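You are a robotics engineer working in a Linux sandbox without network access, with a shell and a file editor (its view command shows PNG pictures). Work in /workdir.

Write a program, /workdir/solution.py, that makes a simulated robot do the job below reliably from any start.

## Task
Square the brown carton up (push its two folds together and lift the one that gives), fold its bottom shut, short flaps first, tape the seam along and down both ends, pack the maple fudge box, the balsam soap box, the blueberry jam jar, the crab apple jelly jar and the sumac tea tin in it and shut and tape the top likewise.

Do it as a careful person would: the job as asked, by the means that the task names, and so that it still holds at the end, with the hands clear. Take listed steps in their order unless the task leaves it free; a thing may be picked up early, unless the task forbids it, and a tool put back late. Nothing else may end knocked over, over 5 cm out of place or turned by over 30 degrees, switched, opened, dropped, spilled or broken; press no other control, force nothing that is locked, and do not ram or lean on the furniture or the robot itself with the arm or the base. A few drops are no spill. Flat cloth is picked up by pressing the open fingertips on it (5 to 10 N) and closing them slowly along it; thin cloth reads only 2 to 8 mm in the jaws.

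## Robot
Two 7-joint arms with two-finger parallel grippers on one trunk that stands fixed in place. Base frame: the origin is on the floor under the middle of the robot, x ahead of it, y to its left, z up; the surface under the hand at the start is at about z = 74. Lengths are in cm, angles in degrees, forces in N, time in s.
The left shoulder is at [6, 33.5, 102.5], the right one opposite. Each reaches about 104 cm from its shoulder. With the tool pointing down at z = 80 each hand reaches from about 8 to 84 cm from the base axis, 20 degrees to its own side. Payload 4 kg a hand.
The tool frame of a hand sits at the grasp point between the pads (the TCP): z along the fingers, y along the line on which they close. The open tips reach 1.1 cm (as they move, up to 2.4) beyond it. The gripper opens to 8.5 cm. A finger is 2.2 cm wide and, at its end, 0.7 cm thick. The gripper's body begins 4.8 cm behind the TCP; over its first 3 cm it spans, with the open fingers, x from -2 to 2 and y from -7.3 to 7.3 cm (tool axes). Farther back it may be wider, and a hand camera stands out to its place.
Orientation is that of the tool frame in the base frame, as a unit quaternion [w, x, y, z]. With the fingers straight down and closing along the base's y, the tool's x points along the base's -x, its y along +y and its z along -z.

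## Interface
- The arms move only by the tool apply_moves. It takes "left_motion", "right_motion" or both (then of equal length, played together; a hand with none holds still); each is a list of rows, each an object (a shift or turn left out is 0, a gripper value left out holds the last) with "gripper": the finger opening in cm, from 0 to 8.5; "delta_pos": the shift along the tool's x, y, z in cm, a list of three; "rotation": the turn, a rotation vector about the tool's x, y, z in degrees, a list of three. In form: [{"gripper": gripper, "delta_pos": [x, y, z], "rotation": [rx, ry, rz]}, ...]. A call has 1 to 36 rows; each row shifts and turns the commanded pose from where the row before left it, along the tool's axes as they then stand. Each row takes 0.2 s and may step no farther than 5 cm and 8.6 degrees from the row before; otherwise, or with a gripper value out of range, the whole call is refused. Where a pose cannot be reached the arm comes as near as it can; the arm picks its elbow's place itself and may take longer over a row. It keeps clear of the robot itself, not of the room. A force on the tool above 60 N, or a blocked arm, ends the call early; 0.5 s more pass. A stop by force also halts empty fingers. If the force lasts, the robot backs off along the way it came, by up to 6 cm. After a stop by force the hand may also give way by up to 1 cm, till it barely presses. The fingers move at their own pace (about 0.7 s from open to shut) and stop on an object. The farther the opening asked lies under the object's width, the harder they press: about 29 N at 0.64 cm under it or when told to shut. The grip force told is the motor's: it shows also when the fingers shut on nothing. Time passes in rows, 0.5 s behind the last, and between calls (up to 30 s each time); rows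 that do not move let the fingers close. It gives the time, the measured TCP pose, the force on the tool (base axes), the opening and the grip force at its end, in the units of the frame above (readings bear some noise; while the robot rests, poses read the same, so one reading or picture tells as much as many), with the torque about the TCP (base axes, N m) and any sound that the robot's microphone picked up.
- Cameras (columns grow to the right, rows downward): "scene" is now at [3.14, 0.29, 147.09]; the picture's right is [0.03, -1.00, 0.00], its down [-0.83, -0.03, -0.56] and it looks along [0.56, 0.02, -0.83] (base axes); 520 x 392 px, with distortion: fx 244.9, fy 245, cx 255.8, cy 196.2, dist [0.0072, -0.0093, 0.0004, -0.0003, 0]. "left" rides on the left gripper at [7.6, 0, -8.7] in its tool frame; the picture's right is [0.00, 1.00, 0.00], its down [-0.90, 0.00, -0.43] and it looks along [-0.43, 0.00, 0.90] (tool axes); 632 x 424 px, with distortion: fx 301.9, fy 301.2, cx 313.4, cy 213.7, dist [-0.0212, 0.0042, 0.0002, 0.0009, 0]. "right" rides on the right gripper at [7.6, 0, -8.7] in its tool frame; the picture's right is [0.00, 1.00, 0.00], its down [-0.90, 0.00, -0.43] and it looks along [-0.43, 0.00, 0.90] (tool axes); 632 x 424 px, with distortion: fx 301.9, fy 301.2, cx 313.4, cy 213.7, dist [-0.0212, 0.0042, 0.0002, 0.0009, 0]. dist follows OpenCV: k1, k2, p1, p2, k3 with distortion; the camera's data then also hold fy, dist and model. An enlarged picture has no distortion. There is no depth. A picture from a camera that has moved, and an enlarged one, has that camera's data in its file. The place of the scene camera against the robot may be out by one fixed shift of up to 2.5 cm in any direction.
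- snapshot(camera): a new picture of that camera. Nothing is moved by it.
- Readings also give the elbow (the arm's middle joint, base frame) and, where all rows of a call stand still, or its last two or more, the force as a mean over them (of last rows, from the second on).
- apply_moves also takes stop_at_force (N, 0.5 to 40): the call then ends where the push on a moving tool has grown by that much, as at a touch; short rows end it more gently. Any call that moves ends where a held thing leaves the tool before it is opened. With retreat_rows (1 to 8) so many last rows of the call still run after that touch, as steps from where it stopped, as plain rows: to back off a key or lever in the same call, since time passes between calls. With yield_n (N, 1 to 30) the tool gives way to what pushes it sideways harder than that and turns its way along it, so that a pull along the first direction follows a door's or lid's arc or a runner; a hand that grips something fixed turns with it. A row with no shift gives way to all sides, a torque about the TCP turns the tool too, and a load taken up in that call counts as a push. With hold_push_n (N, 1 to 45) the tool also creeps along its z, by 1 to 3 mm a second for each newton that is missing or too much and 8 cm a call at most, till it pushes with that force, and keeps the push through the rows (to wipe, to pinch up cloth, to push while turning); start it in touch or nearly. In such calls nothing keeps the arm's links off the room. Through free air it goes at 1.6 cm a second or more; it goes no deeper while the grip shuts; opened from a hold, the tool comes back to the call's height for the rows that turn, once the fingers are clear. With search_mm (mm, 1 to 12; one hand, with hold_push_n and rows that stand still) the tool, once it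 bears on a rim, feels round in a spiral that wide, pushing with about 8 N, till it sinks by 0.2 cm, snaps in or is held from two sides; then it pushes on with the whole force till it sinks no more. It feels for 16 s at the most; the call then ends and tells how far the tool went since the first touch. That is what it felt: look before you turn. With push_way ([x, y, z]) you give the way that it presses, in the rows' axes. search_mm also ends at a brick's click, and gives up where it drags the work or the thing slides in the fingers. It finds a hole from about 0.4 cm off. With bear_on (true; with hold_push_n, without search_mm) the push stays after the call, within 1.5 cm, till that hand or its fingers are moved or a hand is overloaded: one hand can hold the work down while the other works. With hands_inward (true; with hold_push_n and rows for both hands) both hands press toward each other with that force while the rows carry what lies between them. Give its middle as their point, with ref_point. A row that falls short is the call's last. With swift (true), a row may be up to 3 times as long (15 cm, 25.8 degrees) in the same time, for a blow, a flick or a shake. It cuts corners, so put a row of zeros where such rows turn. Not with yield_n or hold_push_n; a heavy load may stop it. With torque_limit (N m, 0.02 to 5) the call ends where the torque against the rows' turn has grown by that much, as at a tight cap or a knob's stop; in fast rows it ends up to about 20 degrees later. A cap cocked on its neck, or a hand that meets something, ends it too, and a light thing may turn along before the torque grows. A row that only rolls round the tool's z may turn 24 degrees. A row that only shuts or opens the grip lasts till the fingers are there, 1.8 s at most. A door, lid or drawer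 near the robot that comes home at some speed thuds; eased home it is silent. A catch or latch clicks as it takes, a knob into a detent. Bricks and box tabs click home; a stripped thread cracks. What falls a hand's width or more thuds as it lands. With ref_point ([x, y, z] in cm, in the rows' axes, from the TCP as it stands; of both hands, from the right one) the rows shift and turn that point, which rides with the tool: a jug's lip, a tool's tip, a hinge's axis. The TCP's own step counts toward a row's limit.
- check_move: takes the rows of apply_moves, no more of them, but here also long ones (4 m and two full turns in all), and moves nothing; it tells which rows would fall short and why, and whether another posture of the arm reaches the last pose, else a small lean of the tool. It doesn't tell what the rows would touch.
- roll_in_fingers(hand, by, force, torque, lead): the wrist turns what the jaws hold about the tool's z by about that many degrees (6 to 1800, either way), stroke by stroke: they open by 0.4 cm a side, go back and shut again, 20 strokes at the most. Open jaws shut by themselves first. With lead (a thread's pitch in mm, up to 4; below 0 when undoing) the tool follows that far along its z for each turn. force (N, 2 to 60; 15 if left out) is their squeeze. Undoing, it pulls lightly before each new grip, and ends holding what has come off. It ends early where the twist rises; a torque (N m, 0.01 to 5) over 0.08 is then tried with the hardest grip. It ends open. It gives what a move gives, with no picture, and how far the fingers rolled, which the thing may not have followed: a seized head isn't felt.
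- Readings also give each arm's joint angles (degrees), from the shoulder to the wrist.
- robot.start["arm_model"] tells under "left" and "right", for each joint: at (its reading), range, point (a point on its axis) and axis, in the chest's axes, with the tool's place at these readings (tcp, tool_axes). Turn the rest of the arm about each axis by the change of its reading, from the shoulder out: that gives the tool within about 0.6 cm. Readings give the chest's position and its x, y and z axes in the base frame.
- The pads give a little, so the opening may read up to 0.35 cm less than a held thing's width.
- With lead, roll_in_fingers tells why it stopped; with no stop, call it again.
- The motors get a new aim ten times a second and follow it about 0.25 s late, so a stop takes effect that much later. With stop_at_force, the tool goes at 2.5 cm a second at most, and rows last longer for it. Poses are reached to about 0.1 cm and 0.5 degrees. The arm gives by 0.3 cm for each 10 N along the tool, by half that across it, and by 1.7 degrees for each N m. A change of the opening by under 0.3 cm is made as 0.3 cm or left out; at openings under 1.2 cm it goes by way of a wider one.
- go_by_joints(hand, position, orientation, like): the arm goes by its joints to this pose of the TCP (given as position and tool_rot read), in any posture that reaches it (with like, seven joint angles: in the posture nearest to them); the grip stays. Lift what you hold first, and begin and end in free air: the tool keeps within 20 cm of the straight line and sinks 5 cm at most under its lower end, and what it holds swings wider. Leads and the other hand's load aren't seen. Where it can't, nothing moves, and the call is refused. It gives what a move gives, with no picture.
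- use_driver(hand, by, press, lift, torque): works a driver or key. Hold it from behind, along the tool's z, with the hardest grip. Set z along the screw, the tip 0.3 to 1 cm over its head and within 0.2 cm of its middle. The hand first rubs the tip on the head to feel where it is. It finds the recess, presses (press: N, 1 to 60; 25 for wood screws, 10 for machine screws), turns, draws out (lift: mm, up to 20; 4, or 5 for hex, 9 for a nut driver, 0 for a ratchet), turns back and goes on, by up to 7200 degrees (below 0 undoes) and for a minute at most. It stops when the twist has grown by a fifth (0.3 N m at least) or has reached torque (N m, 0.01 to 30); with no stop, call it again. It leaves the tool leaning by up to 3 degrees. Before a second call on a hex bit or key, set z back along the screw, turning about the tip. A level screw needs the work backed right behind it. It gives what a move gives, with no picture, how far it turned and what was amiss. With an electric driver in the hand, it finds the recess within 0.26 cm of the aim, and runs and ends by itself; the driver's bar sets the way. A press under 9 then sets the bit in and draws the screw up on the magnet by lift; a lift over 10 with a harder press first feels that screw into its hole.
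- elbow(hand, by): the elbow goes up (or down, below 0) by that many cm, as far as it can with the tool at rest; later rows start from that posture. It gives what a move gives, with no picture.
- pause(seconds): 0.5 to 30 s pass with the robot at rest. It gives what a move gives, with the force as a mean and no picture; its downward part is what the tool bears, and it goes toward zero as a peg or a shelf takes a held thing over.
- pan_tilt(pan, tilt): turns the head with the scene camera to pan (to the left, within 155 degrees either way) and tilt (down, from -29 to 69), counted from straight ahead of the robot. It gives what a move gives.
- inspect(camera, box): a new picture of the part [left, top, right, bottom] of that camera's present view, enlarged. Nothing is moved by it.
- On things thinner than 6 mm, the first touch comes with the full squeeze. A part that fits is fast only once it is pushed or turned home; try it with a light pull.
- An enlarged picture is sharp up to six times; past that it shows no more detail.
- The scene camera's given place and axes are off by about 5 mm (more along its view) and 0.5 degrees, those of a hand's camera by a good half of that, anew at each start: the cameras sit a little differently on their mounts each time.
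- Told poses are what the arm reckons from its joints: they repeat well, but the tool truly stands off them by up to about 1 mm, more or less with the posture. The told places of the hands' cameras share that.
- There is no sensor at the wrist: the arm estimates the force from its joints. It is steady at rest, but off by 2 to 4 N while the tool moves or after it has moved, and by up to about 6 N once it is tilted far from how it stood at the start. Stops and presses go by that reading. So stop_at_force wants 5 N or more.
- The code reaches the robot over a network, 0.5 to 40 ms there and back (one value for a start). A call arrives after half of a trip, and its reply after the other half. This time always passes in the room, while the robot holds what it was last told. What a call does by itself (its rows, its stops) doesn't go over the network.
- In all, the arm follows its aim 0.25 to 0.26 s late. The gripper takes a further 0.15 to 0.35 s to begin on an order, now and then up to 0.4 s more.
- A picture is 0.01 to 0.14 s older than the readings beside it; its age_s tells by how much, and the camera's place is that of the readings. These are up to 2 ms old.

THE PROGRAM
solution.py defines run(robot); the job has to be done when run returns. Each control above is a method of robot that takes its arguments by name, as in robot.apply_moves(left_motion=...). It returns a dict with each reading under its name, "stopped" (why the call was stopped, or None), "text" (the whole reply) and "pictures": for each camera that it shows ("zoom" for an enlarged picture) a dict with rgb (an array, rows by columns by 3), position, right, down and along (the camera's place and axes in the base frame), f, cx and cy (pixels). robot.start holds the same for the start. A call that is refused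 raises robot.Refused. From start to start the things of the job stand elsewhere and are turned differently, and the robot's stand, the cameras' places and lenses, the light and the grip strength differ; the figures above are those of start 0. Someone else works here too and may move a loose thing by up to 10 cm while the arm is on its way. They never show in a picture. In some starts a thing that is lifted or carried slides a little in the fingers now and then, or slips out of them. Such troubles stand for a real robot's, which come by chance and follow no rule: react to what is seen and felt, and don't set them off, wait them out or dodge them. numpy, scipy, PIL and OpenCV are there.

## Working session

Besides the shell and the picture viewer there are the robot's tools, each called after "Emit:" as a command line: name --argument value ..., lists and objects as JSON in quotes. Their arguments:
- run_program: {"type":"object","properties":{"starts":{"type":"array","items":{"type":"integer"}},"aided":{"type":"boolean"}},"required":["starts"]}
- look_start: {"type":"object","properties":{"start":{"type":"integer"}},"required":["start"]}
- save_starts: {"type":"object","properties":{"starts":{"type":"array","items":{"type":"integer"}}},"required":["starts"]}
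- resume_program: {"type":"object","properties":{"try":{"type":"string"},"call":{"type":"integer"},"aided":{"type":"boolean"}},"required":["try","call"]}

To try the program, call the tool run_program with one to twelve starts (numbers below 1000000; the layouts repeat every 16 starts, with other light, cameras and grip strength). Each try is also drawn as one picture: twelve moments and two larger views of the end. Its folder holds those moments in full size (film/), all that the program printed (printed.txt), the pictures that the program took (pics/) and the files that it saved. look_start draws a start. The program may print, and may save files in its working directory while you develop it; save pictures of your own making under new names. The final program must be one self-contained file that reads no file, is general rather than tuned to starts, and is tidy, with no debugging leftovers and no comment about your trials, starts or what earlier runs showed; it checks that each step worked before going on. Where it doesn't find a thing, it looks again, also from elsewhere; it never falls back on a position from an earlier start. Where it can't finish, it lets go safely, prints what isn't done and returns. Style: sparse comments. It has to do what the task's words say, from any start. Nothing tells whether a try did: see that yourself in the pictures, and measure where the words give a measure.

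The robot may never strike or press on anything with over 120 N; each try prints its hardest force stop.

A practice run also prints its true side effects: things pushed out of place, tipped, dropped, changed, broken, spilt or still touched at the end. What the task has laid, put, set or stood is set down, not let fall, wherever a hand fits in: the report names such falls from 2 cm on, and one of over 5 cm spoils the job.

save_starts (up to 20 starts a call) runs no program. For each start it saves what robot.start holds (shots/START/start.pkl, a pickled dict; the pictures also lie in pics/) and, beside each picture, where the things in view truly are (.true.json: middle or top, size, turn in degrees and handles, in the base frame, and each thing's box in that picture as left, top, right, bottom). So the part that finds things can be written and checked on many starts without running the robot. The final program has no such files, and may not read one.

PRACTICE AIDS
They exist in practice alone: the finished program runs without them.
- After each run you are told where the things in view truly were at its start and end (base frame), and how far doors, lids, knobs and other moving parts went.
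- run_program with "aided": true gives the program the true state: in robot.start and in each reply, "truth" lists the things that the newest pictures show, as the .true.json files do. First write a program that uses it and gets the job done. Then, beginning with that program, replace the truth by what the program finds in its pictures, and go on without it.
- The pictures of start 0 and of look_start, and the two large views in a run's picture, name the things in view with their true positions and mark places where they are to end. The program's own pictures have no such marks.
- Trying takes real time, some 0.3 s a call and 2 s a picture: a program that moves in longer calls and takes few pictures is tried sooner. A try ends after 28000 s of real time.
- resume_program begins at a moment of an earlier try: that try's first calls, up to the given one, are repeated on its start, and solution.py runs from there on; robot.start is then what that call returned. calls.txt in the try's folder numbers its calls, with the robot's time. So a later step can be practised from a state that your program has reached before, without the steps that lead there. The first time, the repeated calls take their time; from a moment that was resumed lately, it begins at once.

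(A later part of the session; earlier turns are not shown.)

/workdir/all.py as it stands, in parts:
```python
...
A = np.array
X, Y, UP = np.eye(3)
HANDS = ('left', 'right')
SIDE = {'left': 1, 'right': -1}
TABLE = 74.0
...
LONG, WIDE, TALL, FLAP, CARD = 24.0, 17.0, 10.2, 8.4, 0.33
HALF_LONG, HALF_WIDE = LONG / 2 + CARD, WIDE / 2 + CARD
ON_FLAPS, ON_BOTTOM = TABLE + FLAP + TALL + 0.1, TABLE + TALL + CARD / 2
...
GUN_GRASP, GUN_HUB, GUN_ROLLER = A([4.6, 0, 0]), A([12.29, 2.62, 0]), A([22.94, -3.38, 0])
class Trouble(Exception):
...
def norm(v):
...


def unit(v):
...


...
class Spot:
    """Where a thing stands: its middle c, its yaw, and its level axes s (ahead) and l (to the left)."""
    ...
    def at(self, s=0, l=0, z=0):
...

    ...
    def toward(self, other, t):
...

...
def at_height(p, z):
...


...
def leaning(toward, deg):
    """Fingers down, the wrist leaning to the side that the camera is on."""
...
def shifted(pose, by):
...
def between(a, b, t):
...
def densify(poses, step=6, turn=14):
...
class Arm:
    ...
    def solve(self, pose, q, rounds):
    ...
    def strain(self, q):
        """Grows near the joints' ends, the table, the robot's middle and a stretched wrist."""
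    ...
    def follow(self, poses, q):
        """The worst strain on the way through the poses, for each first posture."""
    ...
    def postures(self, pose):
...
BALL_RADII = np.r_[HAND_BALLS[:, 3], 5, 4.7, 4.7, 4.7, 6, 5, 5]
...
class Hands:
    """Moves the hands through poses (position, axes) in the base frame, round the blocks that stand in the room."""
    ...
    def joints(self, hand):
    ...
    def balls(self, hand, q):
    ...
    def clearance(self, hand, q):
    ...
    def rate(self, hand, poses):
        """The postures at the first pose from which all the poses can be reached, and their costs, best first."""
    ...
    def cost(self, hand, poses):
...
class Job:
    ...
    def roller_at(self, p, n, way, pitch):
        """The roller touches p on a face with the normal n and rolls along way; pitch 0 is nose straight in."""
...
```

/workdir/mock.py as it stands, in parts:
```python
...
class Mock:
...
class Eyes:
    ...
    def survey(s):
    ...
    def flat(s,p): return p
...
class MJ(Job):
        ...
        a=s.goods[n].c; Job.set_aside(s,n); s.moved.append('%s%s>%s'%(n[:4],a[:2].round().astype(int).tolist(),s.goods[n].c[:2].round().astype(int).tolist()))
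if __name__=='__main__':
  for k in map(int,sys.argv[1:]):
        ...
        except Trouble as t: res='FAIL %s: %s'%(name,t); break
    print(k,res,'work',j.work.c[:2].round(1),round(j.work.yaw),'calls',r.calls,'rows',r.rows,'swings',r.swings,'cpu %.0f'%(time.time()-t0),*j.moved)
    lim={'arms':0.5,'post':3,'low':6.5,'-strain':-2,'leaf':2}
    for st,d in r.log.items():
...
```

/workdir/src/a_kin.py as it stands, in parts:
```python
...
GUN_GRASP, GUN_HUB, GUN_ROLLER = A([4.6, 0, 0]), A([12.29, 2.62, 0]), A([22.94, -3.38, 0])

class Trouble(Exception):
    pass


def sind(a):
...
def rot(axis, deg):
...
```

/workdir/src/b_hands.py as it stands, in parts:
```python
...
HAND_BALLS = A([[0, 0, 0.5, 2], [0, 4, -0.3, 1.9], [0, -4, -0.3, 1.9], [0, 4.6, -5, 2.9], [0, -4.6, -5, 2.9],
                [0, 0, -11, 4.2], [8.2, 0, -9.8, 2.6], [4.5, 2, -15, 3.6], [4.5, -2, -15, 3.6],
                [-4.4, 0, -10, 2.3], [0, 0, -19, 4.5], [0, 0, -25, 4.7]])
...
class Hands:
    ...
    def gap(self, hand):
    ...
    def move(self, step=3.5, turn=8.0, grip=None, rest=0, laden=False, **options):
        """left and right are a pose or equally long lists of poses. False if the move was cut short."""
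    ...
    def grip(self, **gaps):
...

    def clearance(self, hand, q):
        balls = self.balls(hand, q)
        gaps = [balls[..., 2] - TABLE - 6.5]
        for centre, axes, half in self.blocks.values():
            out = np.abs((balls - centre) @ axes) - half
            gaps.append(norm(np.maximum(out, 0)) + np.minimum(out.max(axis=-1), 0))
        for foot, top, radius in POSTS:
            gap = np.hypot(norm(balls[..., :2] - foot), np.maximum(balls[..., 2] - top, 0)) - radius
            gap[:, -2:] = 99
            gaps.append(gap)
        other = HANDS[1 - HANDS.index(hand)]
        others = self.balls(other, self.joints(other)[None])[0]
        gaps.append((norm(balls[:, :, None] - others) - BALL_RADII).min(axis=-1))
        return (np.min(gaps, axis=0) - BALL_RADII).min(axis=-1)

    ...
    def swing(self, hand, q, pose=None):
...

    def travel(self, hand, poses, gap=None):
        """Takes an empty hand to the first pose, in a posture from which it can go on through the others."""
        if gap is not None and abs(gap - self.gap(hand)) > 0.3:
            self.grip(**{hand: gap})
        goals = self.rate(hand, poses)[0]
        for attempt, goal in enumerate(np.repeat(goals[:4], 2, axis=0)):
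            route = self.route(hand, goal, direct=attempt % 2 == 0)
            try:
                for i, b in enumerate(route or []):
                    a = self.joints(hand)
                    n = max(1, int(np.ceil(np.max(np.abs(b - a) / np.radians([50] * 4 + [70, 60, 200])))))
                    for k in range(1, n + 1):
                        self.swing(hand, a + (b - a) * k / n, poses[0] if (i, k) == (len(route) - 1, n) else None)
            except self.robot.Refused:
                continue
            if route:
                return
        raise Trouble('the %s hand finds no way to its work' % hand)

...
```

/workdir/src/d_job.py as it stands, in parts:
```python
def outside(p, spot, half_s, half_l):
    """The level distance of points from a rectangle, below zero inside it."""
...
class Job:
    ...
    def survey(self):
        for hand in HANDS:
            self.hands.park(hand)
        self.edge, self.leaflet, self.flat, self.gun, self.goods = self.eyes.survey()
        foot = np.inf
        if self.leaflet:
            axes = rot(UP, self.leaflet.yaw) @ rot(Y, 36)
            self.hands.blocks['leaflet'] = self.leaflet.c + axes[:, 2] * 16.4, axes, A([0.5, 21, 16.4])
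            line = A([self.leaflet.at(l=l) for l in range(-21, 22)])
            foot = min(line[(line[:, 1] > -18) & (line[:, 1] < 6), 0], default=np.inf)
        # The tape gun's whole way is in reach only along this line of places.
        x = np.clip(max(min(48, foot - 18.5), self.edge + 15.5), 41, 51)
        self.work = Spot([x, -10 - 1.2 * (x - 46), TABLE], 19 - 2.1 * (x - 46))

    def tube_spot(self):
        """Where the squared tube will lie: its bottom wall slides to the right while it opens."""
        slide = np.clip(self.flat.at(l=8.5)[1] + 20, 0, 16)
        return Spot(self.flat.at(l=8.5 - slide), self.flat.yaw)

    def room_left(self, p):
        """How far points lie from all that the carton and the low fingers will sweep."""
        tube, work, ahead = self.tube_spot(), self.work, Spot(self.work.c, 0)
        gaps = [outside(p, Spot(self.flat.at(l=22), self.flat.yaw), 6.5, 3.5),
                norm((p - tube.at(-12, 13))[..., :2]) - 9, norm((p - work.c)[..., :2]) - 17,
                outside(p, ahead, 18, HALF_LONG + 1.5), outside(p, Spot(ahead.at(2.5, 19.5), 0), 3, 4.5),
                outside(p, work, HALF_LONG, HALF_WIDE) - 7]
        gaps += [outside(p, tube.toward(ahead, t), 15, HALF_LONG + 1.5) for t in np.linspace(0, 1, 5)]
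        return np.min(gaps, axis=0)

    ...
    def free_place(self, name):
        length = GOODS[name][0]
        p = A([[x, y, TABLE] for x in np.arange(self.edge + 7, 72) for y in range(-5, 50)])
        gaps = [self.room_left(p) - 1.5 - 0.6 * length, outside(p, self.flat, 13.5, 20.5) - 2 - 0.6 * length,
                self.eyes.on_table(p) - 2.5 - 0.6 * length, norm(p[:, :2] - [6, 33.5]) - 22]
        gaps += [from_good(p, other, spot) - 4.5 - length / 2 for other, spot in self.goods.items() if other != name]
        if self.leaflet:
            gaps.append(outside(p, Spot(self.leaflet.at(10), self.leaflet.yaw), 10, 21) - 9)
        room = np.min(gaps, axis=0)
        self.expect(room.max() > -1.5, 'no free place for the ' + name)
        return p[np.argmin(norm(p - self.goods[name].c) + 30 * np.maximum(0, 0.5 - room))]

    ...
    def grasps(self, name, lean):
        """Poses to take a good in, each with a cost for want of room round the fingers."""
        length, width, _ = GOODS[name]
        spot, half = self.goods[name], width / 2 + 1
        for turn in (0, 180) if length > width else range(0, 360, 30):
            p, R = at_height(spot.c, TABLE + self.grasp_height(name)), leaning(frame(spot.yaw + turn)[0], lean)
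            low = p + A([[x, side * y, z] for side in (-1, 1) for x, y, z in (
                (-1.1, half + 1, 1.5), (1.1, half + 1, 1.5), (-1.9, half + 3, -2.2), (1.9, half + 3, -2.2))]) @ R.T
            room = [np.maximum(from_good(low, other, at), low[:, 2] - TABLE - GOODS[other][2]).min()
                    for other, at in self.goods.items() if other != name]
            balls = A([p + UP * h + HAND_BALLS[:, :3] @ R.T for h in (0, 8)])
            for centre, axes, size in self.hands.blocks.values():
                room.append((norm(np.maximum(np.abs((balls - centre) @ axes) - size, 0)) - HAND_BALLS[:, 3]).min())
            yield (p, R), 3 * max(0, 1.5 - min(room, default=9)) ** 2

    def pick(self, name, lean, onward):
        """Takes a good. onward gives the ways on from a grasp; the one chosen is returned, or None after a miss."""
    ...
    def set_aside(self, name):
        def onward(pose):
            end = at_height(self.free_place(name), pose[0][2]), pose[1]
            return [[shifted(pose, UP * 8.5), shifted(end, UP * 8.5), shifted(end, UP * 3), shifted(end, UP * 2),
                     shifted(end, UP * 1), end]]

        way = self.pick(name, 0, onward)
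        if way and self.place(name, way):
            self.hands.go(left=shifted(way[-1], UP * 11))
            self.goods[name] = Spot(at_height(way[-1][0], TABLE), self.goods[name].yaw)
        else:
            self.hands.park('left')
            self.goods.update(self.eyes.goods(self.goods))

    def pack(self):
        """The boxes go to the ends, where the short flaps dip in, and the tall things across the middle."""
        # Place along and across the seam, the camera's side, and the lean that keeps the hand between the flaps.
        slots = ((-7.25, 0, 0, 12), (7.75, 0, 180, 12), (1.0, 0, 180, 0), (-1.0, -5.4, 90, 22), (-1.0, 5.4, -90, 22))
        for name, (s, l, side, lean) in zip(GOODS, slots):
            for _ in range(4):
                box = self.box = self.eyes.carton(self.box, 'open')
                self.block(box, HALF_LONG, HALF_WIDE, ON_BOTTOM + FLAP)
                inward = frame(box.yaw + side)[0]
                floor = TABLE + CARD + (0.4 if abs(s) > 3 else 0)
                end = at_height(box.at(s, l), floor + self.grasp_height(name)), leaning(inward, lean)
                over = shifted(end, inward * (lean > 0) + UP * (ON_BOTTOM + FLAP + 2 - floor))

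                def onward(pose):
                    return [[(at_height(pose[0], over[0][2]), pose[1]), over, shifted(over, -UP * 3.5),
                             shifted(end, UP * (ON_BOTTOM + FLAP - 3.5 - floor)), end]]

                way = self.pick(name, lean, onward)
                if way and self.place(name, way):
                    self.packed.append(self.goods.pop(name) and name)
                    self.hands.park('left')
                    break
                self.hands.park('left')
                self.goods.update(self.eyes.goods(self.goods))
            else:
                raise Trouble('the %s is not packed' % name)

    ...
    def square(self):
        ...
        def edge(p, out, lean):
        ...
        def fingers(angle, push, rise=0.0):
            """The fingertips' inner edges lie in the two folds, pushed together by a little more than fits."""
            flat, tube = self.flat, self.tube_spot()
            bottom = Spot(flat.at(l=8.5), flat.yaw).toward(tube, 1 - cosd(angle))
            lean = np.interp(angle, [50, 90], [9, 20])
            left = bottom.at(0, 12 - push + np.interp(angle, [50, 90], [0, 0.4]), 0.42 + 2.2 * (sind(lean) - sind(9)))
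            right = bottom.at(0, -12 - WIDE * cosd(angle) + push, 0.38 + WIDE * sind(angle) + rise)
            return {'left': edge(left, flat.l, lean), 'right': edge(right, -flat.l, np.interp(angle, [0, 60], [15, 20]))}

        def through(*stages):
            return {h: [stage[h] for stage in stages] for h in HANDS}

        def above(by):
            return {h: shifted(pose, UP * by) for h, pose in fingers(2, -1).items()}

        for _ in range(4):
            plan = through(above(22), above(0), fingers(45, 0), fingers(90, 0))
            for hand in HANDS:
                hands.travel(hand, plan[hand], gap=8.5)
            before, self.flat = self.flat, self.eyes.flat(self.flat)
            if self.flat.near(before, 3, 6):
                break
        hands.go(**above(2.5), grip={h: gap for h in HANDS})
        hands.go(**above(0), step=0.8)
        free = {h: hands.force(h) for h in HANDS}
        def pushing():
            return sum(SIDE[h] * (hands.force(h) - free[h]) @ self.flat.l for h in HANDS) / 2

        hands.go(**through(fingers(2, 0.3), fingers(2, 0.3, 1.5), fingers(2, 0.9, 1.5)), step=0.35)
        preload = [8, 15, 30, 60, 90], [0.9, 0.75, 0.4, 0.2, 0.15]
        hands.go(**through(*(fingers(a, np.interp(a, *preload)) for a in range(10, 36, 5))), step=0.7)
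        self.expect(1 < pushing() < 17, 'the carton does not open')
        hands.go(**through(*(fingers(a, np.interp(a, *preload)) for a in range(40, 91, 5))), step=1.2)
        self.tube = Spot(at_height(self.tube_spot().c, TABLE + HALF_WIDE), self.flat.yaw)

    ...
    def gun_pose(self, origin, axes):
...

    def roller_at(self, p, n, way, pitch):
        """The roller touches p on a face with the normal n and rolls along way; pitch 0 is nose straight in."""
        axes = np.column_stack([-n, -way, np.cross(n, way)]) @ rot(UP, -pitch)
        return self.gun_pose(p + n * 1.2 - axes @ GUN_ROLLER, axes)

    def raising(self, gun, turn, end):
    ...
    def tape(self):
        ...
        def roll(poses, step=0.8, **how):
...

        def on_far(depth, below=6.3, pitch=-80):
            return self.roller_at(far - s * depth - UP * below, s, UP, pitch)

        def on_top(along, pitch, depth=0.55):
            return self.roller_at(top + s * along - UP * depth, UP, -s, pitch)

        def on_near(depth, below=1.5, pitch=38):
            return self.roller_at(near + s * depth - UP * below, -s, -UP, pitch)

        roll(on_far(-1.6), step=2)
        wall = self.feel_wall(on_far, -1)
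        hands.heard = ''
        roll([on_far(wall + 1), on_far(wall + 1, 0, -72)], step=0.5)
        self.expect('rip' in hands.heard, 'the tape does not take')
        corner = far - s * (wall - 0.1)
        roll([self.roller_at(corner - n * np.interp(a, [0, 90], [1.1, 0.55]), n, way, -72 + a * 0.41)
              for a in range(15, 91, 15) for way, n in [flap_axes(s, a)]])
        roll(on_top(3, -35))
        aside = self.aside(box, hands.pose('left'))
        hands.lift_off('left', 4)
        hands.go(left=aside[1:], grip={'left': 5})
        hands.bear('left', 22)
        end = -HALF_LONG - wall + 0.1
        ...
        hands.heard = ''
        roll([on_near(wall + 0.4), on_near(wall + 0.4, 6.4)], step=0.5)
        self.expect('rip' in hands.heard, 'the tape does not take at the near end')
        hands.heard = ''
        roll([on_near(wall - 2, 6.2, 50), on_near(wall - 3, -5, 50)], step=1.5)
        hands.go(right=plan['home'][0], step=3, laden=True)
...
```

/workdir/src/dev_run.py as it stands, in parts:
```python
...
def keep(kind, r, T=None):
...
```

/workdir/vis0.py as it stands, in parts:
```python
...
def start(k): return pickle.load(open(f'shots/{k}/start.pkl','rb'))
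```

```bash
cd /workdir && python3 - <<'E'
s=open('mock.py').read()
s=s.replace("if __name__=='__main__':","""def why(H,hand,poses):
    for n in range(1,len(poses)+1):
        if not len(H.rate(hand,poses[:n])[0]):
            return '%s pose %d/%d %s z%s x%s alone:%d'%(hand,n,len(poses),poses[n-1][0].round(1),poses[n-1][1][:,2].round(2),poses[n-1][1][:,0].round(2),len(H.rate(hand,poses[n-1:n])[0]))
    return hand+' reachable; cost %.1f'%H.cost(hand,poses)
def best(s,options):
    try: return Job.best(s,options)
    except Trouble:
        for o in options[:6]: print('      ',*[why(s.hands,h,o[h]) for h in HANDS if h in o])
        raise
MJ.best=best
_travel=Hands.travel
def travel(s,hand,poses,gap=None):
    try: return _travel(s,hand,poses,gap)
    except Trouble:
        print('      ',why(s,hand,poses),'clear',s.clearance(hand,s.rate(hand,poses)[0][:4]).round(1) if len(s.rate(hand,poses)[0]) else '',s.clearance(hand,s.joints(hand)[None])); raise
Hands.travel=travel
if __name__=='__main__':""")
s=s.replace("lim={'arms':0.5,'post':3,'low':6.5,'-strain':-2,'leaf':2}","lim={'arms':-2.5,'post':3,'low':6,'-strain':-2,'leaf':2}")
open('mock.py','w').write(s)
E
python3 mock.py 0 1 8 2 10; python3 -c "
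import vis0;m=vis0.start(7)['arm_model'];print(m['left']['range'])"
```

```text
       right pose 1/4 [ 71.  -49.8  98.6] z[-0.1   0.24 -0.97] x[ 0.36 -0.89 -0.26] alone:0 clear  [20.03441884]
0 FAIL squaring the carton up: the right hand finds no way to its work work [ 48.  -12.4] 15 calls 29 rows 66 swings 11 cpu 1 suma[41, 0]>[56, 17] blue[52, 8]>[66, 16]
       left pose 4/8 [71.  -2.  85.9] z[ 0. -0. -1.] x[-1.    0.02  0.  ] alone:0
       left pose 4/8 [71.  -2.  85.9] z[ 0.  0. -1.] x[-0.87 -0.48  0.  ] alone:0
       left pose 4/8 [71.  -2.  85.9] z[ 0. -0. -1.] x[-0.86  0.52  0.  ] alone:0
       left pose 4/8 [71.  -2.  85.9] z[ 0.  0. -1.] x[-0.52 -0.86  0.  ] alone:0
       left pose 4/8 [71.  -2.  85.9] z[ 0. -0. -1.] x[-0.48  0.87  0.  ] alone:0
       left pose 4/8 [71.  -2.  85.9] z[ 0.  0. -1.] x[-0.02 -1.    0.  ] alone:0
1 FAIL making room: the work is out of reach work [ 48.  -12.4] 15 calls 3 rows 0 swings 3 cpu 2
       left pose 2/16 [21.2 -3.  85. ] z[ 0.38 -0.55 -0.74] x[-0.82 -0.57  0.  ] alone:0
       left pose 2/16 [21.5 -3.  85. ] z[ 0.23 -0.63 -0.74] x[-0.94 -0.34 -0.  ] alone:0
       left pose 2/16 [21.8 -3.1 85. ] z[ 0.12 -0.66 -0.74] x[-0.98 -0.17  0.  ] alone:0
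8 FAIL folding the first short flap: the work is out of reach work [ 48.  -12.4] 15 calls 55 rows 192 swings 13 cpu 2 suma[52, -2]>[71, 3] bals[61, 3]>[63, 12] mapl[51, 16]>[51, 19]
     making room {'-strain': -2.7}
       left pose 4/7 [ 47.6 -10.1  98.2] z[-0.08  0.37 -0.93] x[ 0.19 -0.91 -0.37] alone:0
       left pose 4/7 [ 47.6 -10.1  98.2] z[-0.08  0.37 -0.93] x[ 0.19 -0.91 -0.37] alone:0
       left pose 4/7 [ 47.6 -10.1  98.2] z[-0.08  0.37 -0.93] x[ 0.19 -0.91 -0.37] alone:0
       left pose 4/7 [ 47.6 -10.1  98.2] z[-0.08  0.37 -0.93] x[ 0.19 -0.91 -0.37] alone:0
       left pose 4/7 [ 47.6 -10.1  98.2] z[-0.08  0.37 -0.93] x[ 0.19 -0.91 -0.37] alone:0
       left pose 4/7 [ 47.6 -10.1  98.2] z[-0.08  0.37 -0.93] x[ 0.19 -0.91 -0.37] alone:0
2 FAIL packing: the work is out of reach work [ 49.5 -14.2] 12 calls 178 rows 1052 swings 56 cpu 10 bals[62, 13]>[61, 19]
       left pose 4/7 [46.5 -9.  98.2] z[-0.09  0.36 -0.93] x[ 0.22 -0.9  -0.37] alone:0
       left pose 4/7 [46.5 -9.  98.2] z[-0.09  0.36 -0.93] x[ 0.22 -0.9  -0.37] alone:0
       left pose 4/7 [46.5 -9.  98.2] z[-0.09  0.36 -0.93] x[ 0.22 -0.9  -0.37] alone:0
       left pose 4/7 [46.5 -9.  98.2] z[-0.09  0.36 -0.93] x[ 0.22 -0.9  -0.37] alone:0
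       left pose 4/7 [46.5 -9.  98.2] z[-0.09  0.36 -0.93] x[ 0.22 -0.9  -0.37] alone:0
       left pose 1/7 [72.4  4.5 94.4] z[ 0.09  0.36 -0.93] x[-0.22 -0.9  -0.37] alone:0
10 FAIL packing: the work is out of reach work [ 48.5 -13. ] 14 calls 198 rows 1124 swings 58 cpu 10 suma[53, -4]>[57, 17] blue[40, -1]>[40, 26] bals[62, 8]>[69, 16]
[[-175.0, 175.0], [-126.0, 126.0], [-175.0, 175.0], [2.0, 145.0], [-175.0, 175.0], [-117.0, 117.0], [-175.0, 175.0]]
```

```bash
cd /workdir && python3 - <<'E'
s=open('src/b_hands.py').read()
a=s.index("    def travel(self")
s=s[:a]+'''    def straight(self, hand, poses, strain):
        """A clear way in straight lines to the first pose that strains the arm little more, or None."""
        arm, start, goal = self.arm[hand], self.aim[hand], poses[0]
        for level in (0, 100, 106):
            vias = [(at_height(p, max(level, p[2])), R) for p, R in (between(start, goal, t) for t in (0.15, 0.85))]
            way = densify([start] + vias * (level > 0) + [goal], 4.5, 8.4)
            q = [self.joints(hand)[None]]
            for pose in way[1:]:
                step, ok = arm.solve(pose, q[-1], 6)
                if not ok[0]:
                    break
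                q.append(step)
            else:
                q = np.vstack(q)
                room, row = self.clearance(hand, q), np.arange(len(q))
                wanted = np.minimum(3, np.minimum(room[0] + row / 2, room[-1] + row[::-1] / 2) - 0.7)
                if (room >= wanted).all() and arm.strain(q[1:]).max() < max(3, arm.strain(q[:1])[0]) \\
                        and arm.follow(poses, q[-1:])[0] < strain + 0.5:
                    return way[1:]
        return None

    def travel(self, hand, poses, gap=None):
        """Takes an empty hand to the first pose, in a posture from which it can go on through the others."""
        if gap is not None and abs(gap - self.gap(hand)) > 0.3:
            self.grip(**{hand: gap})
        goals, costs = self.rate(hand, poses)
        way = len(goals) and self.straight(hand, poses, costs[0])
        if way and self.move(**{hand: way}, step=4.6, turn=8.5):
            return
        if way and self.now['stopped']:
            raise Trouble('the %s arm met something on its way' % hand)
        for attempt, goal in enumerate(np.repeat(goals[:4], 2, axis=0)):
            route = self.route(hand, goal, direct=attempt % 2 == 0)
            try:
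                for i, b in enumerate(route or []):
                    a = self.joints(hand)
                    n = max(1, int(np.ceil(np.max(np.abs(b - a) / np.radians([50] * 4 + [70, 60, 200])))))
                    for k in range(1, n + 1):
                        self.swing(hand, a + (b - a) * k / n, poses[0] if (i, k) == (len(route) - 1, n) else None)
            except self.robot.Refused:
                continue
            if route:
                return
        raise Trouble('the %s hand finds no way to its work' % hand)

    def park(self, *hands):
        for hand in hands:
            p = A([34, SIDE[hand] * 45, 103.0])
            if norm(self.pose(hand)[0] - p) > 2:
                x = self.aim[hand][1][:, 0]
                self.travel(hand, [(p, leaning(unit(at_height(x, 0) - 0.3 * X), 0))])
'''
open('src/b_hands.py','w').write(s)
s=open('src/d_job.py').read()
s=s.replace('''        for hand in HANDS:
            self.hands.park(hand)
''','''        self.hands.park(*HANDS)
''').replace('''        for hand in HANDS:
            hands.park(hand)
''','''        hands.park(*HANDS)
''')
s=s.replace('''        """Where the squared tube will lie: its bottom wall slides to the right while it opens."""
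        slide = np.clip(self.flat.at(l=8.5)[1] + 20, 0, 16)
        return Spot(self.flat.at(l=8.5 - slide), self.flat.yaw)
''','''        """Where the squared tube will lie: it is drawn into easy reach while it opens."""
        p = self.flat.at(l=8.5 - np.clip(self.flat.at(l=8.5)[1] + 20, 0, 15))
        p[0] = np.clip(p[0], 42, max(48, self.edge + 16))
        return Spot(p, self.flat.yaw - np.clip(self.flat.yaw, -14, 14))
''')
s=s.replace('''        gaps += [outside(p, tube.toward(ahead, t), 15, HALF_LONG + 1.5) for t in np.linspace(0, 1, 5)]
''','''        gaps += [outside(p, tube.toward(end, t), 15, HALF_LONG + 1.5)
                 for end in (ahead, Spot(self.flat.at(l=7), self.flat.yaw)) for t in np.linspace(0, 1, 5)]
''')
s=s.replace("norm(p[:, :2] - [6, 33.5]) - 22]","21 - np.abs(norm(p[:, :2] - [6, 33.5]) - 44)]")
s=s.replace("way = self.pick(name, 0, onward)","way = self.pick(name, 12, onward)")
s=s.replace("(1.0, 0, 180, 0), (-1.0","(1.0, 0, 180, 12), (-1.0")
s=s.replace('''                over = shifted(end, inward * (lean > 0) + UP * (ON_BOTTOM + FLAP + 2 - floor))

                def onward(pose):
                    return [[(at_height(pose[0], over[0][2]), pose[1]), over, shifted(over, -UP * 3.5),
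                             shifted(end, UP * (ON_BOTTOM + FLAP - 3.5 - floor)), end]]
''','''                rim = ON_BOTTOM + FLAP - floor
                down = [(end[0] + inward * shy + UP * height, leaning(inward, lean * part)) for shy, height, part in (
                    (2, rim + 2.5, 0.2), (1.5, rim - 3, 0.5), (0, 8, 1), (0, 0, 1))]

                def onward(pose):
                    high = at_height(pose[0], down[0][0][2]) - X * max(0, pose[0][0] - 60) * 0.5
                    return [[shifted(pose, UP * 8), (high, pose[1])] + down]
''')
s=s.replace('''            left = bottom.at(0, 12''','''            l = bottom.l
            left = bottom.at(0, 12''').replace("edge(left, flat.l, lean), 'right': edge(right, -flat.l,","edge(left, l, lean), 'right': edge(right, -l,")
s=s.replace("through(above(22), above(0)","through(above(17), above(0)")
s=s.replace("self.tube = Spot(at_height(self.tube_spot().c, TABLE + HALF_WIDE), self.flat.yaw)","tube = self.tube_spot()\n        self.tube = Spot(tube.at(z=HALF_WIDE), tube.yaw)")
open('src/d_job.py','w').write(s)
s=open('mock.py').read()
s=s.replace("'swings',r.swings,","'swings',r.swings,'T~%d'%(r.rows*0.2+r.swings*4.5+(r.calls-r.swings)*0.6),")
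open('mock.py','w').write(s)
E
cat > mall.sh <<'E'
(python3 mock.py 0 1 2 3 4 5 6 7 > /tmp/a.txt & python3 mock.py 8 9 10 11 12 13 14 15 > /tmp/b.txt; wait; cat /tmp/a.txt /tmp/b.txt)
E
export OMP_NUM_THREADS=1; sh mall.sh
```

```text
       right pose 1/4 [ 71.  -49.8  93.6] z[-0.1   0.24 -0.97] x[ 0.36 -0.89 -0.26] alone:0 clear  [15.01440692]
0 FAIL squaring the carton up: the right hand finds no way to its work work [ 48.  -12.4] 15 calls 28 rows 93 swings 7 T~62 cpu 1 suma[41, 0]>[56, 17] blue[52, 8]>[66, 16]
1 ok work [ 48.  -12.4] 15 calls 275 rows 1869 swings 54 T~749 cpu 14 suma[54, -11]>[65, 9] mapl[46, -2]>[42, 17] crab[32, -8]>[25, 4] blue[21, -5]>[36, 7]
     taping the top {'leaf': 0.3}
2 ok work [ 49.5 -14.2] 12 calls 238 rows 1743 swings 46 T~670 cpu 12 bals[62, 13]>[61, 19]
     shutting the bottom {'arms': -2.8}
     turning the carton over {'-strain': -2.2}
3 ok work [ 48.  -12.4] 15 calls 232 rows 1647 swings 53 T~675 cpu 12
     packing {'-strain': -2.5}
     taping the top {'leaf': 1.2}
4 ok work [ 48.  -12.4] 15 calls 273 rows 1854 swings 52 T~737 cpu 13 bals[58, 2]>[60, 13] suma[44, 0]>[31, 9] blue[35, 0]>[43, 25] mapl[46, 14]>[55, 24]
5 ok work [ 48.  -12.4] 15 calls 245 rows 1710 swings 55 T~703 cpu 11 bals[65, -1]>[66, 10]
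6 ok work [ 48.  -12.4] 15 calls 246 rows 1720 swings 54 T~702 cpu 12 bals[58, 16]>[65, 17]
7 ok work [ 48.  -12.4] 15 calls 248 rows 1696 swings 58 T~714 cpu 11 mapl[49, 8]>[41, 15]
     packing {'-strain': -2.5}
8 ok work [ 48.  -12.4] 15 calls 267 rows 1765 swings 59 T~743 cpu 13 suma[52, -2]>[63, 15] bals[61, 3]>[60, 26] mapl[51, 16]>[49, 19]
     taping the top {'leaf': -0.2}
9 ok work [43.3 -6.7] 25 calls 272 rows 1757 swings 59 T~744 cpu 13 bals[47, 13]>[52, 23] blue[26, 8]>[26, 12] suma[59, 11]>[61, 13]
     taping the bottom {'-strain': -2.7, 'leaf': -0.6}
     taping the top {'-strain': -2.8, 'leaf': -5.0}
10 ok work [ 48.5 -13. ] 14 calls 254 rows 1847 swings 41 T~681 cpu 13 suma[53, -4]>[57, 17] blue[40, -1]>[40, 26] bals[62, 8]>[68, 20]
11 ok work [ 47.7 -12. ] 16 calls 247 rows 1693 swings 58 T~713 cpu 12 crab[38, 16]>[35, 17]
     folding the first short flap {'-strain': -2.4}
     packing {'-strain': -2.8}
     taping the top {'leaf': 1.7}
12 ok work [42.5 -5.8] 26 calls 251 rows 1808 swings 41 T~672 cpu 13 crab[49, 12]>[55, 18] mapl[41, 22]>[68, 28]
     taping the bottom {'-strain': -3.4, 'leaf': -0.1}
     turning the carton over {'-strain': -2.2}
     taping the top {'-strain': -3.4, 'leaf': -5.0}
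13 ok work [ 48.  -12.4] 15 calls 241 rows 1759 swings 50 T~691 cpu 11 bals[47, 1]>[59, 16]
14 ok work [45.9 -9.9] 19 calls 222 rows 1683 swings 40 T~625 cpu 10
     folding the first short flap {'-strain': -2.4}
     taping the bottom {'leaf': -0.3}
     turning the carton over {'-strain': -2.5}
     packing {'-strain': -3.1}
     shutting the top {'-strain': -2.3}
     taping the top {'leaf': -5.0}
15 ok work [ 48.  -12.4] 15 calls 231 rows 1667 swings 52 T~674 cpu 9
```

```bash
cd /workdir && cat > t.py <<'E'
import sys; args=sys.argv[1:]; sys.argv=['x']
exec(open('mock.py').read().split("if __name__")[0])
k=int(args[0])
r=Mock(k); j=r.job=MJ(r); j.moved=[]; j.survey(); H=j.hands; arm=H.arm['right']
def seam(box,pf,pn):
    top = box.at(z=CARD / 2)
    far, near, s = top + box.s * HALF_LONG, top - box.s * HALF_LONG, box.s
    return [j.roller_at(far + s*1.2 - UP * 6.3, s, UP, pf), j.roller_at(far - s - UP * 6.3, s, UP, pf), j.roller_at(far, UP, -s, -35),
        j.roller_at(near, UP, -s, -52), j.roller_at(near - s * 1.6 , -s, -UP, pn),j.roller_at(near - UP * 6.4, -s, -UP, pn), j.roller_at(near - s * 3 + UP * 5, -s, -UP, 50)]
c,ax,hf=H.blocks['leaflet']
print('leaflet',j.leaflet.c.round(1),j.leaflet.yaw,'edge',j.edge)
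for beta in (0,-12):
  j.gun_pose=lambda origin,axes:(origin+axes@GUN_GRASP,axes@leaning(X,beta))
  res=[]
  for x in (39,42,45):
    for y in (-20,-15,-10,-5,0):
      for yaw in (5,10,15,20,25):
        P=seam(Spot([x,y,ON_BOTTOM],yaw),-90,42)
        q=arm.postures(P[0])
        if not len(q): continue
        w=arm.follow(P,q); i=np.argmin(w)
        if not np.isfinite(w[i]): continue
        b=H.balls('right',q[i:i+1])[0]
        cl=(norm(np.maximum(np.abs((b-c)@ax)-hf,0))-BALL_RADII).min()
        P2=seam(Spot([x,y,ON_FLAPS],yaw),-90,42); q=arm.postures(P2[0]); w2=arm.follow(P2,q).min() if len(q) else np.inf
        if w[i]<5: res.append((round(cl,1),round(w[i],1),round(w2,1),x,y,yaw))
  print('beta',beta,*[tuple(float(v) for v in t) for t in sorted(res)[::-1][:12]],sep='\n')
E
export OMP_NUM_THREADS=1; python3 t.py 9 > /tmp/a.txt & python3 t.py 12 > /tmp/b.txt; wait; paste /tmp/a.txt /tmp/b.txt | expand -t 44
```

```text
leaflet [ 62.3 -15.3  74. ] -16.0 edge 19   leaflet [62.6 -2.9 74. ] -6.0 edge 21
beta                                        beta
0                                           0
(3.7, 2.4, 2.3, 39.0, -20.0, 10.0)          (7.1, 2.4, 2.3, 39.0, -20.0, 10.0)
(2.5, 0.7, 0.7, 39.0, -20.0, 15.0)          (6.1, 0.7, 0.7, 39.0, -20.0, 15.0)
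(1.7, 3.8, 3.6, 42.0, -20.0, 5.0)           (5.8, 3.8, 3.6, 42.0, -20.0, 5.0)
(1.3, 1.4, 1.3, 42.0, -20.0, 10.0)          (5.0, 3.2, 3.0, 39.0, -15.0, 15.0)
(1.0, 3.2, 3.0, 39.0, -15.0, 15.0)          (4.9, 3.4, 3.1, 39.0, -10.0, 20.0)
(0.7, 2.8, 2.6, 39.0, -5.0, 25.0)           (4.7, 1.4, 1.3, 42.0, -20.0, 10.0)
(0.5, 3.4, 3.2, 39.0, -10.0, 20.0)          (4.7, 0.0, 0.1, 39.0, -20.0, 20.0)
(0.4, 0.0, 0.1, 39.0, -20.0, 20.0)          (4.5, 1.1, 1.0, 39.0, -15.0, 20.0)
(0.0, 0.2, 0.2, 42.0, -20.0, 15.0)          (4.3, 0.1, 0.1, 39.0, -15.0, 25.0)
(-0.4, 1.1, 1.0, 39.0, -10.0, 25.0)         (4.0, 0.2, 0.2, 42.0, -20.0, 15.0)
(-0.5, 2.1, 1.8, 42.0, 0.0, 25.0)           (3.9, 0.1, 0.1, 39.0, -20.0, 25.0)
(-0.6, 2.4, 2.2, 45.0, -20.0, 5.0)          (3.6, 2.4, 2.2, 45.0, -20.0, 5.0)
beta                                        beta
-12                                         -12
(5.4, 4.1, 3.7, 39.0, -20.0, 10.0)          (8.5, 4.1, 3.7, 39.0, -20.0, 10.0)
(5.1, 1.7, 1.4, 39.0, -20.0, 15.0)          (7.6, 1.7, 1.4, 39.0, -20.0, 15.0)
(3.7, 2.9, 2.3, 39.0, -10.0, 25.0)          (6.5, 0.3, 0.2, 39.0, -20.0, 20.0)
(3.5, 2.5, 2.1, 39.0, -15.0, 20.0)          (6.2, 3.1, 2.6, 42.0, -20.0, 10.0)
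(3.3, 0.3, 0.2, 39.0, -20.0, 20.0)          (6.2, 2.5, 2.1, 39.0, -15.0, 20.0)
(3.0, 3.1, 2.6, 42.0, -20.0, 10.0)          (6.0, 2.9, 2.3, 39.0, -10.0, 25.0)
(2.7, 1.0, 0.7, 42.0, -20.0, 15.0)          (5.9, 0.7, 0.5, 39.0, -15.0, 25.0)
(2.6, 0.7, 0.5, 39.0, -15.0, 25.0)          (5.6, 0.1, 0.1, 39.0, -20.0, 25.0)
(2.5, 3.6, 2.7, 42.0, -5.0, 25.0)           (5.2, 1.0, 0.7, 42.0, -20.0, 15.0)
(2.3, 4.1, 3.3, 42.0, -10.0, 20.0)          (4.3, 3.9, 3.2, 42.0, -15.0, 15.0)
(2.3, 3.9, 3.2, 42.0, -15.0, 15.0)          (4.2, 4.1, 3.3, 42.0, -10.0, 20.0)
(1.6, 0.1, 0.1, 39.0, -20.0, 25.0)          (4.2, 0.1, 0.1, 42.0, -20.0, 20.0)
```

```bash
cd /workdir && cat > t.py <<'E'
import sys; args=sys.argv[1:]; sys.argv=['x']
exec(open('mock.py').read().split("if __name__")[0])
r=Mock(9); j=r.job=MJ(r); j.moved=[]; j.survey(); H=j.hands; arm=H.arm['right']
def seam(box,pf,pn):
    top = box.at(z=CARD / 2)
    far, near, s = top + box.s * HALF_LONG, top - box.s * HALF_LONG, box.s
    return [j.roller_at(far + s*1.2 - UP * 6.3, s, UP, pf), j.roller_at(far - s - UP * 6.3, s, UP, pf), j.roller_at(far, UP, -s, -35),
        j.roller_at(near, UP, -s, -52), j.roller_at(near - s * 1.6 , -s, -UP, pn),j.roller_at(near - UP * 6.4, -s, -UP, pn), j.roller_at(near - s * 2 - UP * 6, -s, -UP, 50), j.roller_at(near - s * 3 + UP * 5, -s, -UP, 50)]
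c,ax,hf=H.blocks['leaflet']
for x in map(float,args):
  print('x',x)
  for y in (-18,-15,-12,-9,-6,-3):
      out=[]
      for yaw in (10,13,16,19,22,25,28):
        P=seam(Spot([x,y,ON_BOTTOM],yaw),-88,42)
        q=arm.postures(P[0])
        if not len(q): out.append('-'); continue
        w=arm.follow(P,q); i=np.argmin(w)
        if not np.isfinite(w[i]): out.append('-'); continue
        b=H.balls('right',q[i:i+1])[0]
        cl=(norm(np.maximum(np.abs((b-c)@ax)-hf,0))-BALL_RADII).min()
        hd=min(np.hypot(norm(e[:2]-[6,-33.5]),max(0,e[2]-104))-6-1.7 for p,R in densify(P[3:],2,5) for e in [p-R[:,0]*10.9])
        out.append('%d:%.1f/L%.0f/H%.0f'%(yaw,w[i],cl,hd))
      print(' y',y,*[o for o in out if o!='-'])
E
export OMP_NUM_THREADS=1; python3 t.py 39 42 > /tmp/a.txt & python3 t.py 45 48 > /tmp/b.txt; wait; cat /tmp/a.txt /tmp/b.txt
```

```text
x 39.0
 y -18 10:3.9/L3/H2 13:2.3/L3/H0 16:1.2/L1/H-2 19:0.4/L-1/H-3 22:0.1/L-2/H-5 25:0.1/L-3/H-5 28:0.1/L-3/H-5
 y -15 16:2.7/L-0/H1 19:1.4/L-1/H-0 22:0.6/L-1/H-2 25:0.1/L-2/H-3 28:0.1/L-2/H-4
 y -12 19:2.9/L-0/H3 22:1.5/L-1/H1 25:0.6/L-1/H-0 28:0.1/L-2/H-1
 y -9 22:2.8/L-0/H4 25:1.4/L-1/H3 28:0.5/L-1/H1
 y -6 22:5.2/L1/H7 25:2.5/L0/H6 28:1.2/L-0/H4
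 y -3 25:3.6/L1/H8 28:1.9/L0/H7
x 42.0
 y -18 10:2.5/L1/H2 13:1.2/L0/H1 16:0.4/L-1/H-1 19:0.1/L-3/H-2 22:0.1/L-4/H-3 25:0.1/L-5/H-2 28:0.2/L-5/H-2
 y -15 13:2.7/L-1/H3 16:1.3/L-2/H2 19:0.5/L-3/H1 22:0.1/L-4/H-1 25:0.1/L-4/H-1 28:0.1/L-5/H-1
 y -12 16:2.7/L-2/H5 19:1.4/L-3/H3 22:0.5/L-3/H2 25:0.1/L-4/H1 28:0.1/L-4/H0
 y -9 19:2.5/L-2/H6 22:1.2/L-2/H5 25:0.4/L-3/H4 28:0.1/L-3/H3
 y -6 19:3.8/L-1/H9 22:2.1/L-2/H8 25:0.9/L-2/H6 28:0.2/L-3/H5
 y -3 22:3.0/L-1/H10 25:1.5/L-2/H9 28:0.5/L-2/H8
x 45.0
 y -18 10:1.2/L-2/H3 13:0.4/L-2/H2 16:0.1/L-3/H1 19:0.1/L-4/H0 22:0.2/L-4/H0 25:0.5/L-4/H0 28:0.9/L-4/H1
 y -15 10:2.7/L-2/H6 13:1.3/L-3/H5 16:0.4/L-5/H3 19:0.1/L-5/H2 22:0.1/L-5/H2 25:0.3/L-4/H1 28:0.7/L-4/H1
 y -12 13:2.5/L-3/H7 16:1.2/L-4/H6 19:0.4/L-5/H5 22:0.1/L-5/H4 25:0.2/L-5/H3 28:0.5/L-5/H3
 y -9 13:4.0/L-3/H10 16:2.2/L-4/H9 19:1.0/L-4/H7 22:0.3/L-5/H6 25:0.2/L-5/H5 28:0.4/L-5/H4
 y -6 16:3.3/L-3/H11 19:1.7/L-4/H10 22:0.6/L-4/H9 25:0.1/L-5/H8 28:0.3/L-5/H7
 y -3 16:5.2/L-2/H14 19:2.5/L-3/H13 22:1.1/L-3/H11 25:0.3/L-4/H10 28:0.4/L-4/H9
x 48.0
 y -18 10:0.4/L-4/H5 13:0.1/L-5/H4 16:0.2/L-5/H3 19:0.5/L-5/H3 22:1.1/L-5/H3 25:2.3/L-4/H3 28:7.7/L-4/H4
 y -15 10:1.2/L-3/H7 13:0.4/L-4/H6 16:0.1/L-4/H5 19:0.3/L-5/H4 22:0.7/L-5/H4 25:1.6/L-5/H4 28:5.7/L-5/H4
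 y -12 10:2.3/L-5/H10 13:1.0/L-5/H9 16:0.3/L-4/H7 19:0.2/L-4/H6 22:0.5/L-5/H6 25:1.2/L-5/H5 28:5.5/L-5/H5
 y -9 10:3.5/L-4/H13 13:1.9/L-5/H11 16:0.8/L-5/H10 19:0.2/L-4/H9 22:0.4/L-4/H8 25:1.0/L-4/H7 28:7.8/L-4/H7
 y -6 13:2.8/L-4/H14 16:1.4/L-5/H12 19:0.4/L-5/H11 22:0.4/L-5/H10 25:0.9/L-4/H9
 y -3 13:3.6/L-4/H17 16:1.9/L-5/H15 19:0.8/L-5/H14 22:0.3/L-5/H13 25:1.3/L-5/H12
```

```bash
cd /workdir && python3 - <<'E'
s=open('src/b_hands.py').read()
s=s.replace('''    def clearance(self, hand, q):
        balls = self.balls(hand, q)
        gaps = [balls[..., 2] - TABLE - 6.5]
        for centre, axes, half in self.blocks.values():
            out = np.abs((balls - centre) @ axes) - half
            gaps.append(norm(np.maximum(out, 0)) + np.minimum(out.max(axis=-1), 0))
''','''    def from_blocks(self, p):
        gaps = [np.full(np.shape(p)[:-1], 99.0)]
        for centre, axes, half in self.blocks.values():
            out = np.abs((p - centre) @ axes) - half
            gaps.append(norm(np.maximum(out, 0)) + np.minimum(out.max(axis=-1), 0))
        return np.min(gaps, axis=0)

    def clearance(self, hand, q):
        balls = self.balls(hand, q)
        gaps = [balls[..., 2] - TABLE - 6.5, self.from_blocks(balls)]
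''')
open('src/b_hands.py','w').write(s)
s=open('src/d_job.py').read()
a=s.index("        foot = np.inf"); b=s.index("    def tube_spot")
s=s[:a]+'''        if self.leaflet:
            axes = rot(UP, self.leaflet.yaw) @ rot(Y, 36)
            self.hands.blocks['leaflet'] = self.leaflet.c + axes[:, 2] * 16.4, axes, A([0.5, 21, 16.4])
        # The tape gun's whole way is in reach only along this line of places.
        nearest = np.clip(self.edge + 15.5, 39.5, 51)
        for x in np.linspace(max(47, nearest), nearest, 16):
            self.work = Spot([x, -12 + 0.35 * (48 - x), TABLE], 15.5 + 1.1 * (48 - x))
            if self.behind(Spot(at_height(self.work.c, ON_BOTTOM), self.work.yaw), 0) > 2.5:
                break

'''+s[b:]
s=s.replace('''            balls = A([p + UP * h + HAND_BALLS[:, :3] @ R.T for h in (0, 8)])
            for centre, axes, size in self.hands.blocks.values():
                room.append((norm(np.maximum(np.abs((balls - centre) @ axes) - size, 0)) - HAND_BALLS[:, 3]).min())
            yield (p, R), 3 * max(0, 1.5 - min(room, default=9)) ** 2
''','''            balls = A([p + UP * h + HAND_BALLS[:, :3] @ R.T for h in (0, 8)])
            room.append((self.hands.from_blocks(balls) - HAND_BALLS[:, 3]).min())
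            yield (p, R), 3 * max(0, 1.5 - min(room)) ** 2
''')
s=s.replace('''            return {h: shifted(pose, UP * by) for h, pose in fingers(2, -1).items()}
''','''            return {h: (p + (UP - X * np.clip(p[0] / 20 - 3, 0, 0.6) * (by > 5)) * by, R)
                    for h, (p, R) in fingers(2, -1).items()}
''')
s=s.replace('''    def roller_at(self, p, n, way, pitch):
        """The roller touches p on a face with the normal n and rolls along way; pitch 0 is nose straight in."""
        axes = np.column_stack([-n, -way, np.cross(n, way)]) @ rot(UP, -pitch)
        return self.gun_pose(p + n * 1.2 - axes @ GUN_ROLLER, axes)
''','''    def roller_at(self, p, n, way, pitch, cant=0):
        """The roller touches p on a face with the normal n and rolls along way; pitch 0 is nose straight in."""
        axes = np.column_stack([-n, -way, np.cross(n, way)]) @ rot(X, cant) @ rot(UP, -pitch)
        return self.gun_pose(p + n * 1.2 - axes @ GUN_ROLLER, axes)

    def on_far(self, box, depth, below, pitch, cant):
        return self.roller_at(box.at(HALF_LONG - depth, 0, CARD / 2 - below), box.s, UP, pitch, cant)

    def behind(self, box, cant):
        """The room between the right wrist and the leaflet while the tape is set on the far wall."""
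        p, R = self.on_far(box, -1.2, TAIL, -88, cant)
        return self.hands.from_blocks(p - R[:, 2] * 31) - 5

    def cant(self, box):
        """Steering the roller a little lifts the wrist away from the leaflet."""
        return next((cant for cant in range(0, 10, 2) if self.behind(box, cant) > 1.5), 10)
''')
s=s.replace('''        far, near, s = top + box.s * HALF_LONG, top - box.s * HALF_LONG, box.s
        ready = self.roller_at(far + s * 1.8 + UP * 2, s, UP, -82)
        seam = [self.roller_at(far - s - UP * 6.5, s, UP, -80), self.roller_at(far, UP, -s, -35),
                self.roller_at(near, UP, -s, -52), self.roller_at(near - s * 1.6 - UP * 6.5, -s, -UP, 38),''','''        far, near, s = top + box.s * HALF_LONG, top - box.s * HALF_LONG, box.s
        ready = self.on_far(box, -1.4, -2, -88, self.cant(box))
        seam = [self.on_far(box, 1, TAIL, -88, self.cant(box)), self.roller_at(far, UP, -s, -35),
                self.roller_at(near, UP, -s, -52), self.roller_at(near - s * 1.6 - UP * TAIL, -s, -UP, 42),''')
s=s.replace('''        def on_far(depth, below=6.3, pitch=-80):
            return self.roller_at(far - s * depth - UP * below, s, UP, pitch)
''','''        def on_far(depth):
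            return self.on_far(box, depth, TAIL, -88, self.cant(box))
''')
s=s.replace("def on_near(depth, below=1.5, pitch=38):","def on_near(depth, below=1.5, pitch=42):")
s=s.replace("roll(on_far(-1.6), step=2)","roll(on_far(-1.3), step=2)")
s=s.replace("on_far(wall + 1, 0, -72)]","self.on_far(box, wall + 1, 0, -72, 0)]")
s=s.replace("on_near(wall + 0.4, 6.4)]","on_near(wall + 0.4, TAIL)]").replace("on_near(wall - 2, 6.2, 50)","on_near(wall - 2, TAIL, 50)")
open('src/d_job.py','w').write(s)
s=open('src/a_kin.py').read()
s=s.replace("\n\n\nclass Trouble","\n# How far the tape goes down the end walls.\nTAIL = 6.3\n\n\nclass Trouble")
open('src/a_kin.py','w').write(s)
E
cat > t.py <<'E'
import sys; sys.argv=['x']
exec(open('mock.py').read().split("if __name__")[0])
r=Mock(9); j=r.job=MJ(r); j.survey(); b=Spot(at_height(j.work.c,ON_BOTTOM),j.work.yaw)
print(j.work.c,[j.behind(b,c).round(1) for c in (-8,0,8)])
E
export OMP_NUM_THREADS=1; python3 t.py
```

```text
[39.5   -9.025 74.   ] [np.float64(-4.9), np.float64(-1.0), np.float64(2.9)]
```

```bash
cd /workdir && cat > src/collect.py <<'E'


class Job:
    def __init__(self, robot):
        self.robot, self.hands, self.eyes = robot, Hands(robot), self
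    def zoom(self, pic, P):
        d = A(P, float) - pic['position']
        u = pic['cx'] + pic['f'] * (d @ pic['right']) / (d @ pic['along']); v = pic['cy'] + pic['f'] * (d @ pic['down']) / (d @ pic['along'])
        return self.robot.inspect(camera='scene', box=[int(max(0, u.min())), int(max(0, v.min())), int(min(520, u.max())), int(min(392, v.max()))])
    def all(self):
        self.hands.park(*HANDS)
        self.robot.pan_tilt(pan=-5, tilt=57)
        r = self.robot.snapshot(camera='scene'); keep('wide', r); pic = r['pictures']['scene']
        keep('goodszone', self.zoom(pic, [[x, y, z] for x in (18, 78) for y in (-14, 42) for z in (74, 80)]))
        keep('cartonzone', self.zoom(pic, [[x, y, 74] for x in (20, 90) for y in (-55, 12)]))
        for h in HANDS: keep('park', self.robot.snapshot(camera=h))
    def steps(self):
        return [('all', self.all)]
E
cat src/a_kin.py src/b_hands.py src/collect.py src/dev_run.py > solution.py; printf '\nSTATE=None\nFIRST,LAST=0,99\nSNAP=TRUTH=BOX=[]\n' >> solution.py; sed -i 's/^    robot.snapshot(camera=.scene.)$//' solution.py
```

```text
(no output)
```

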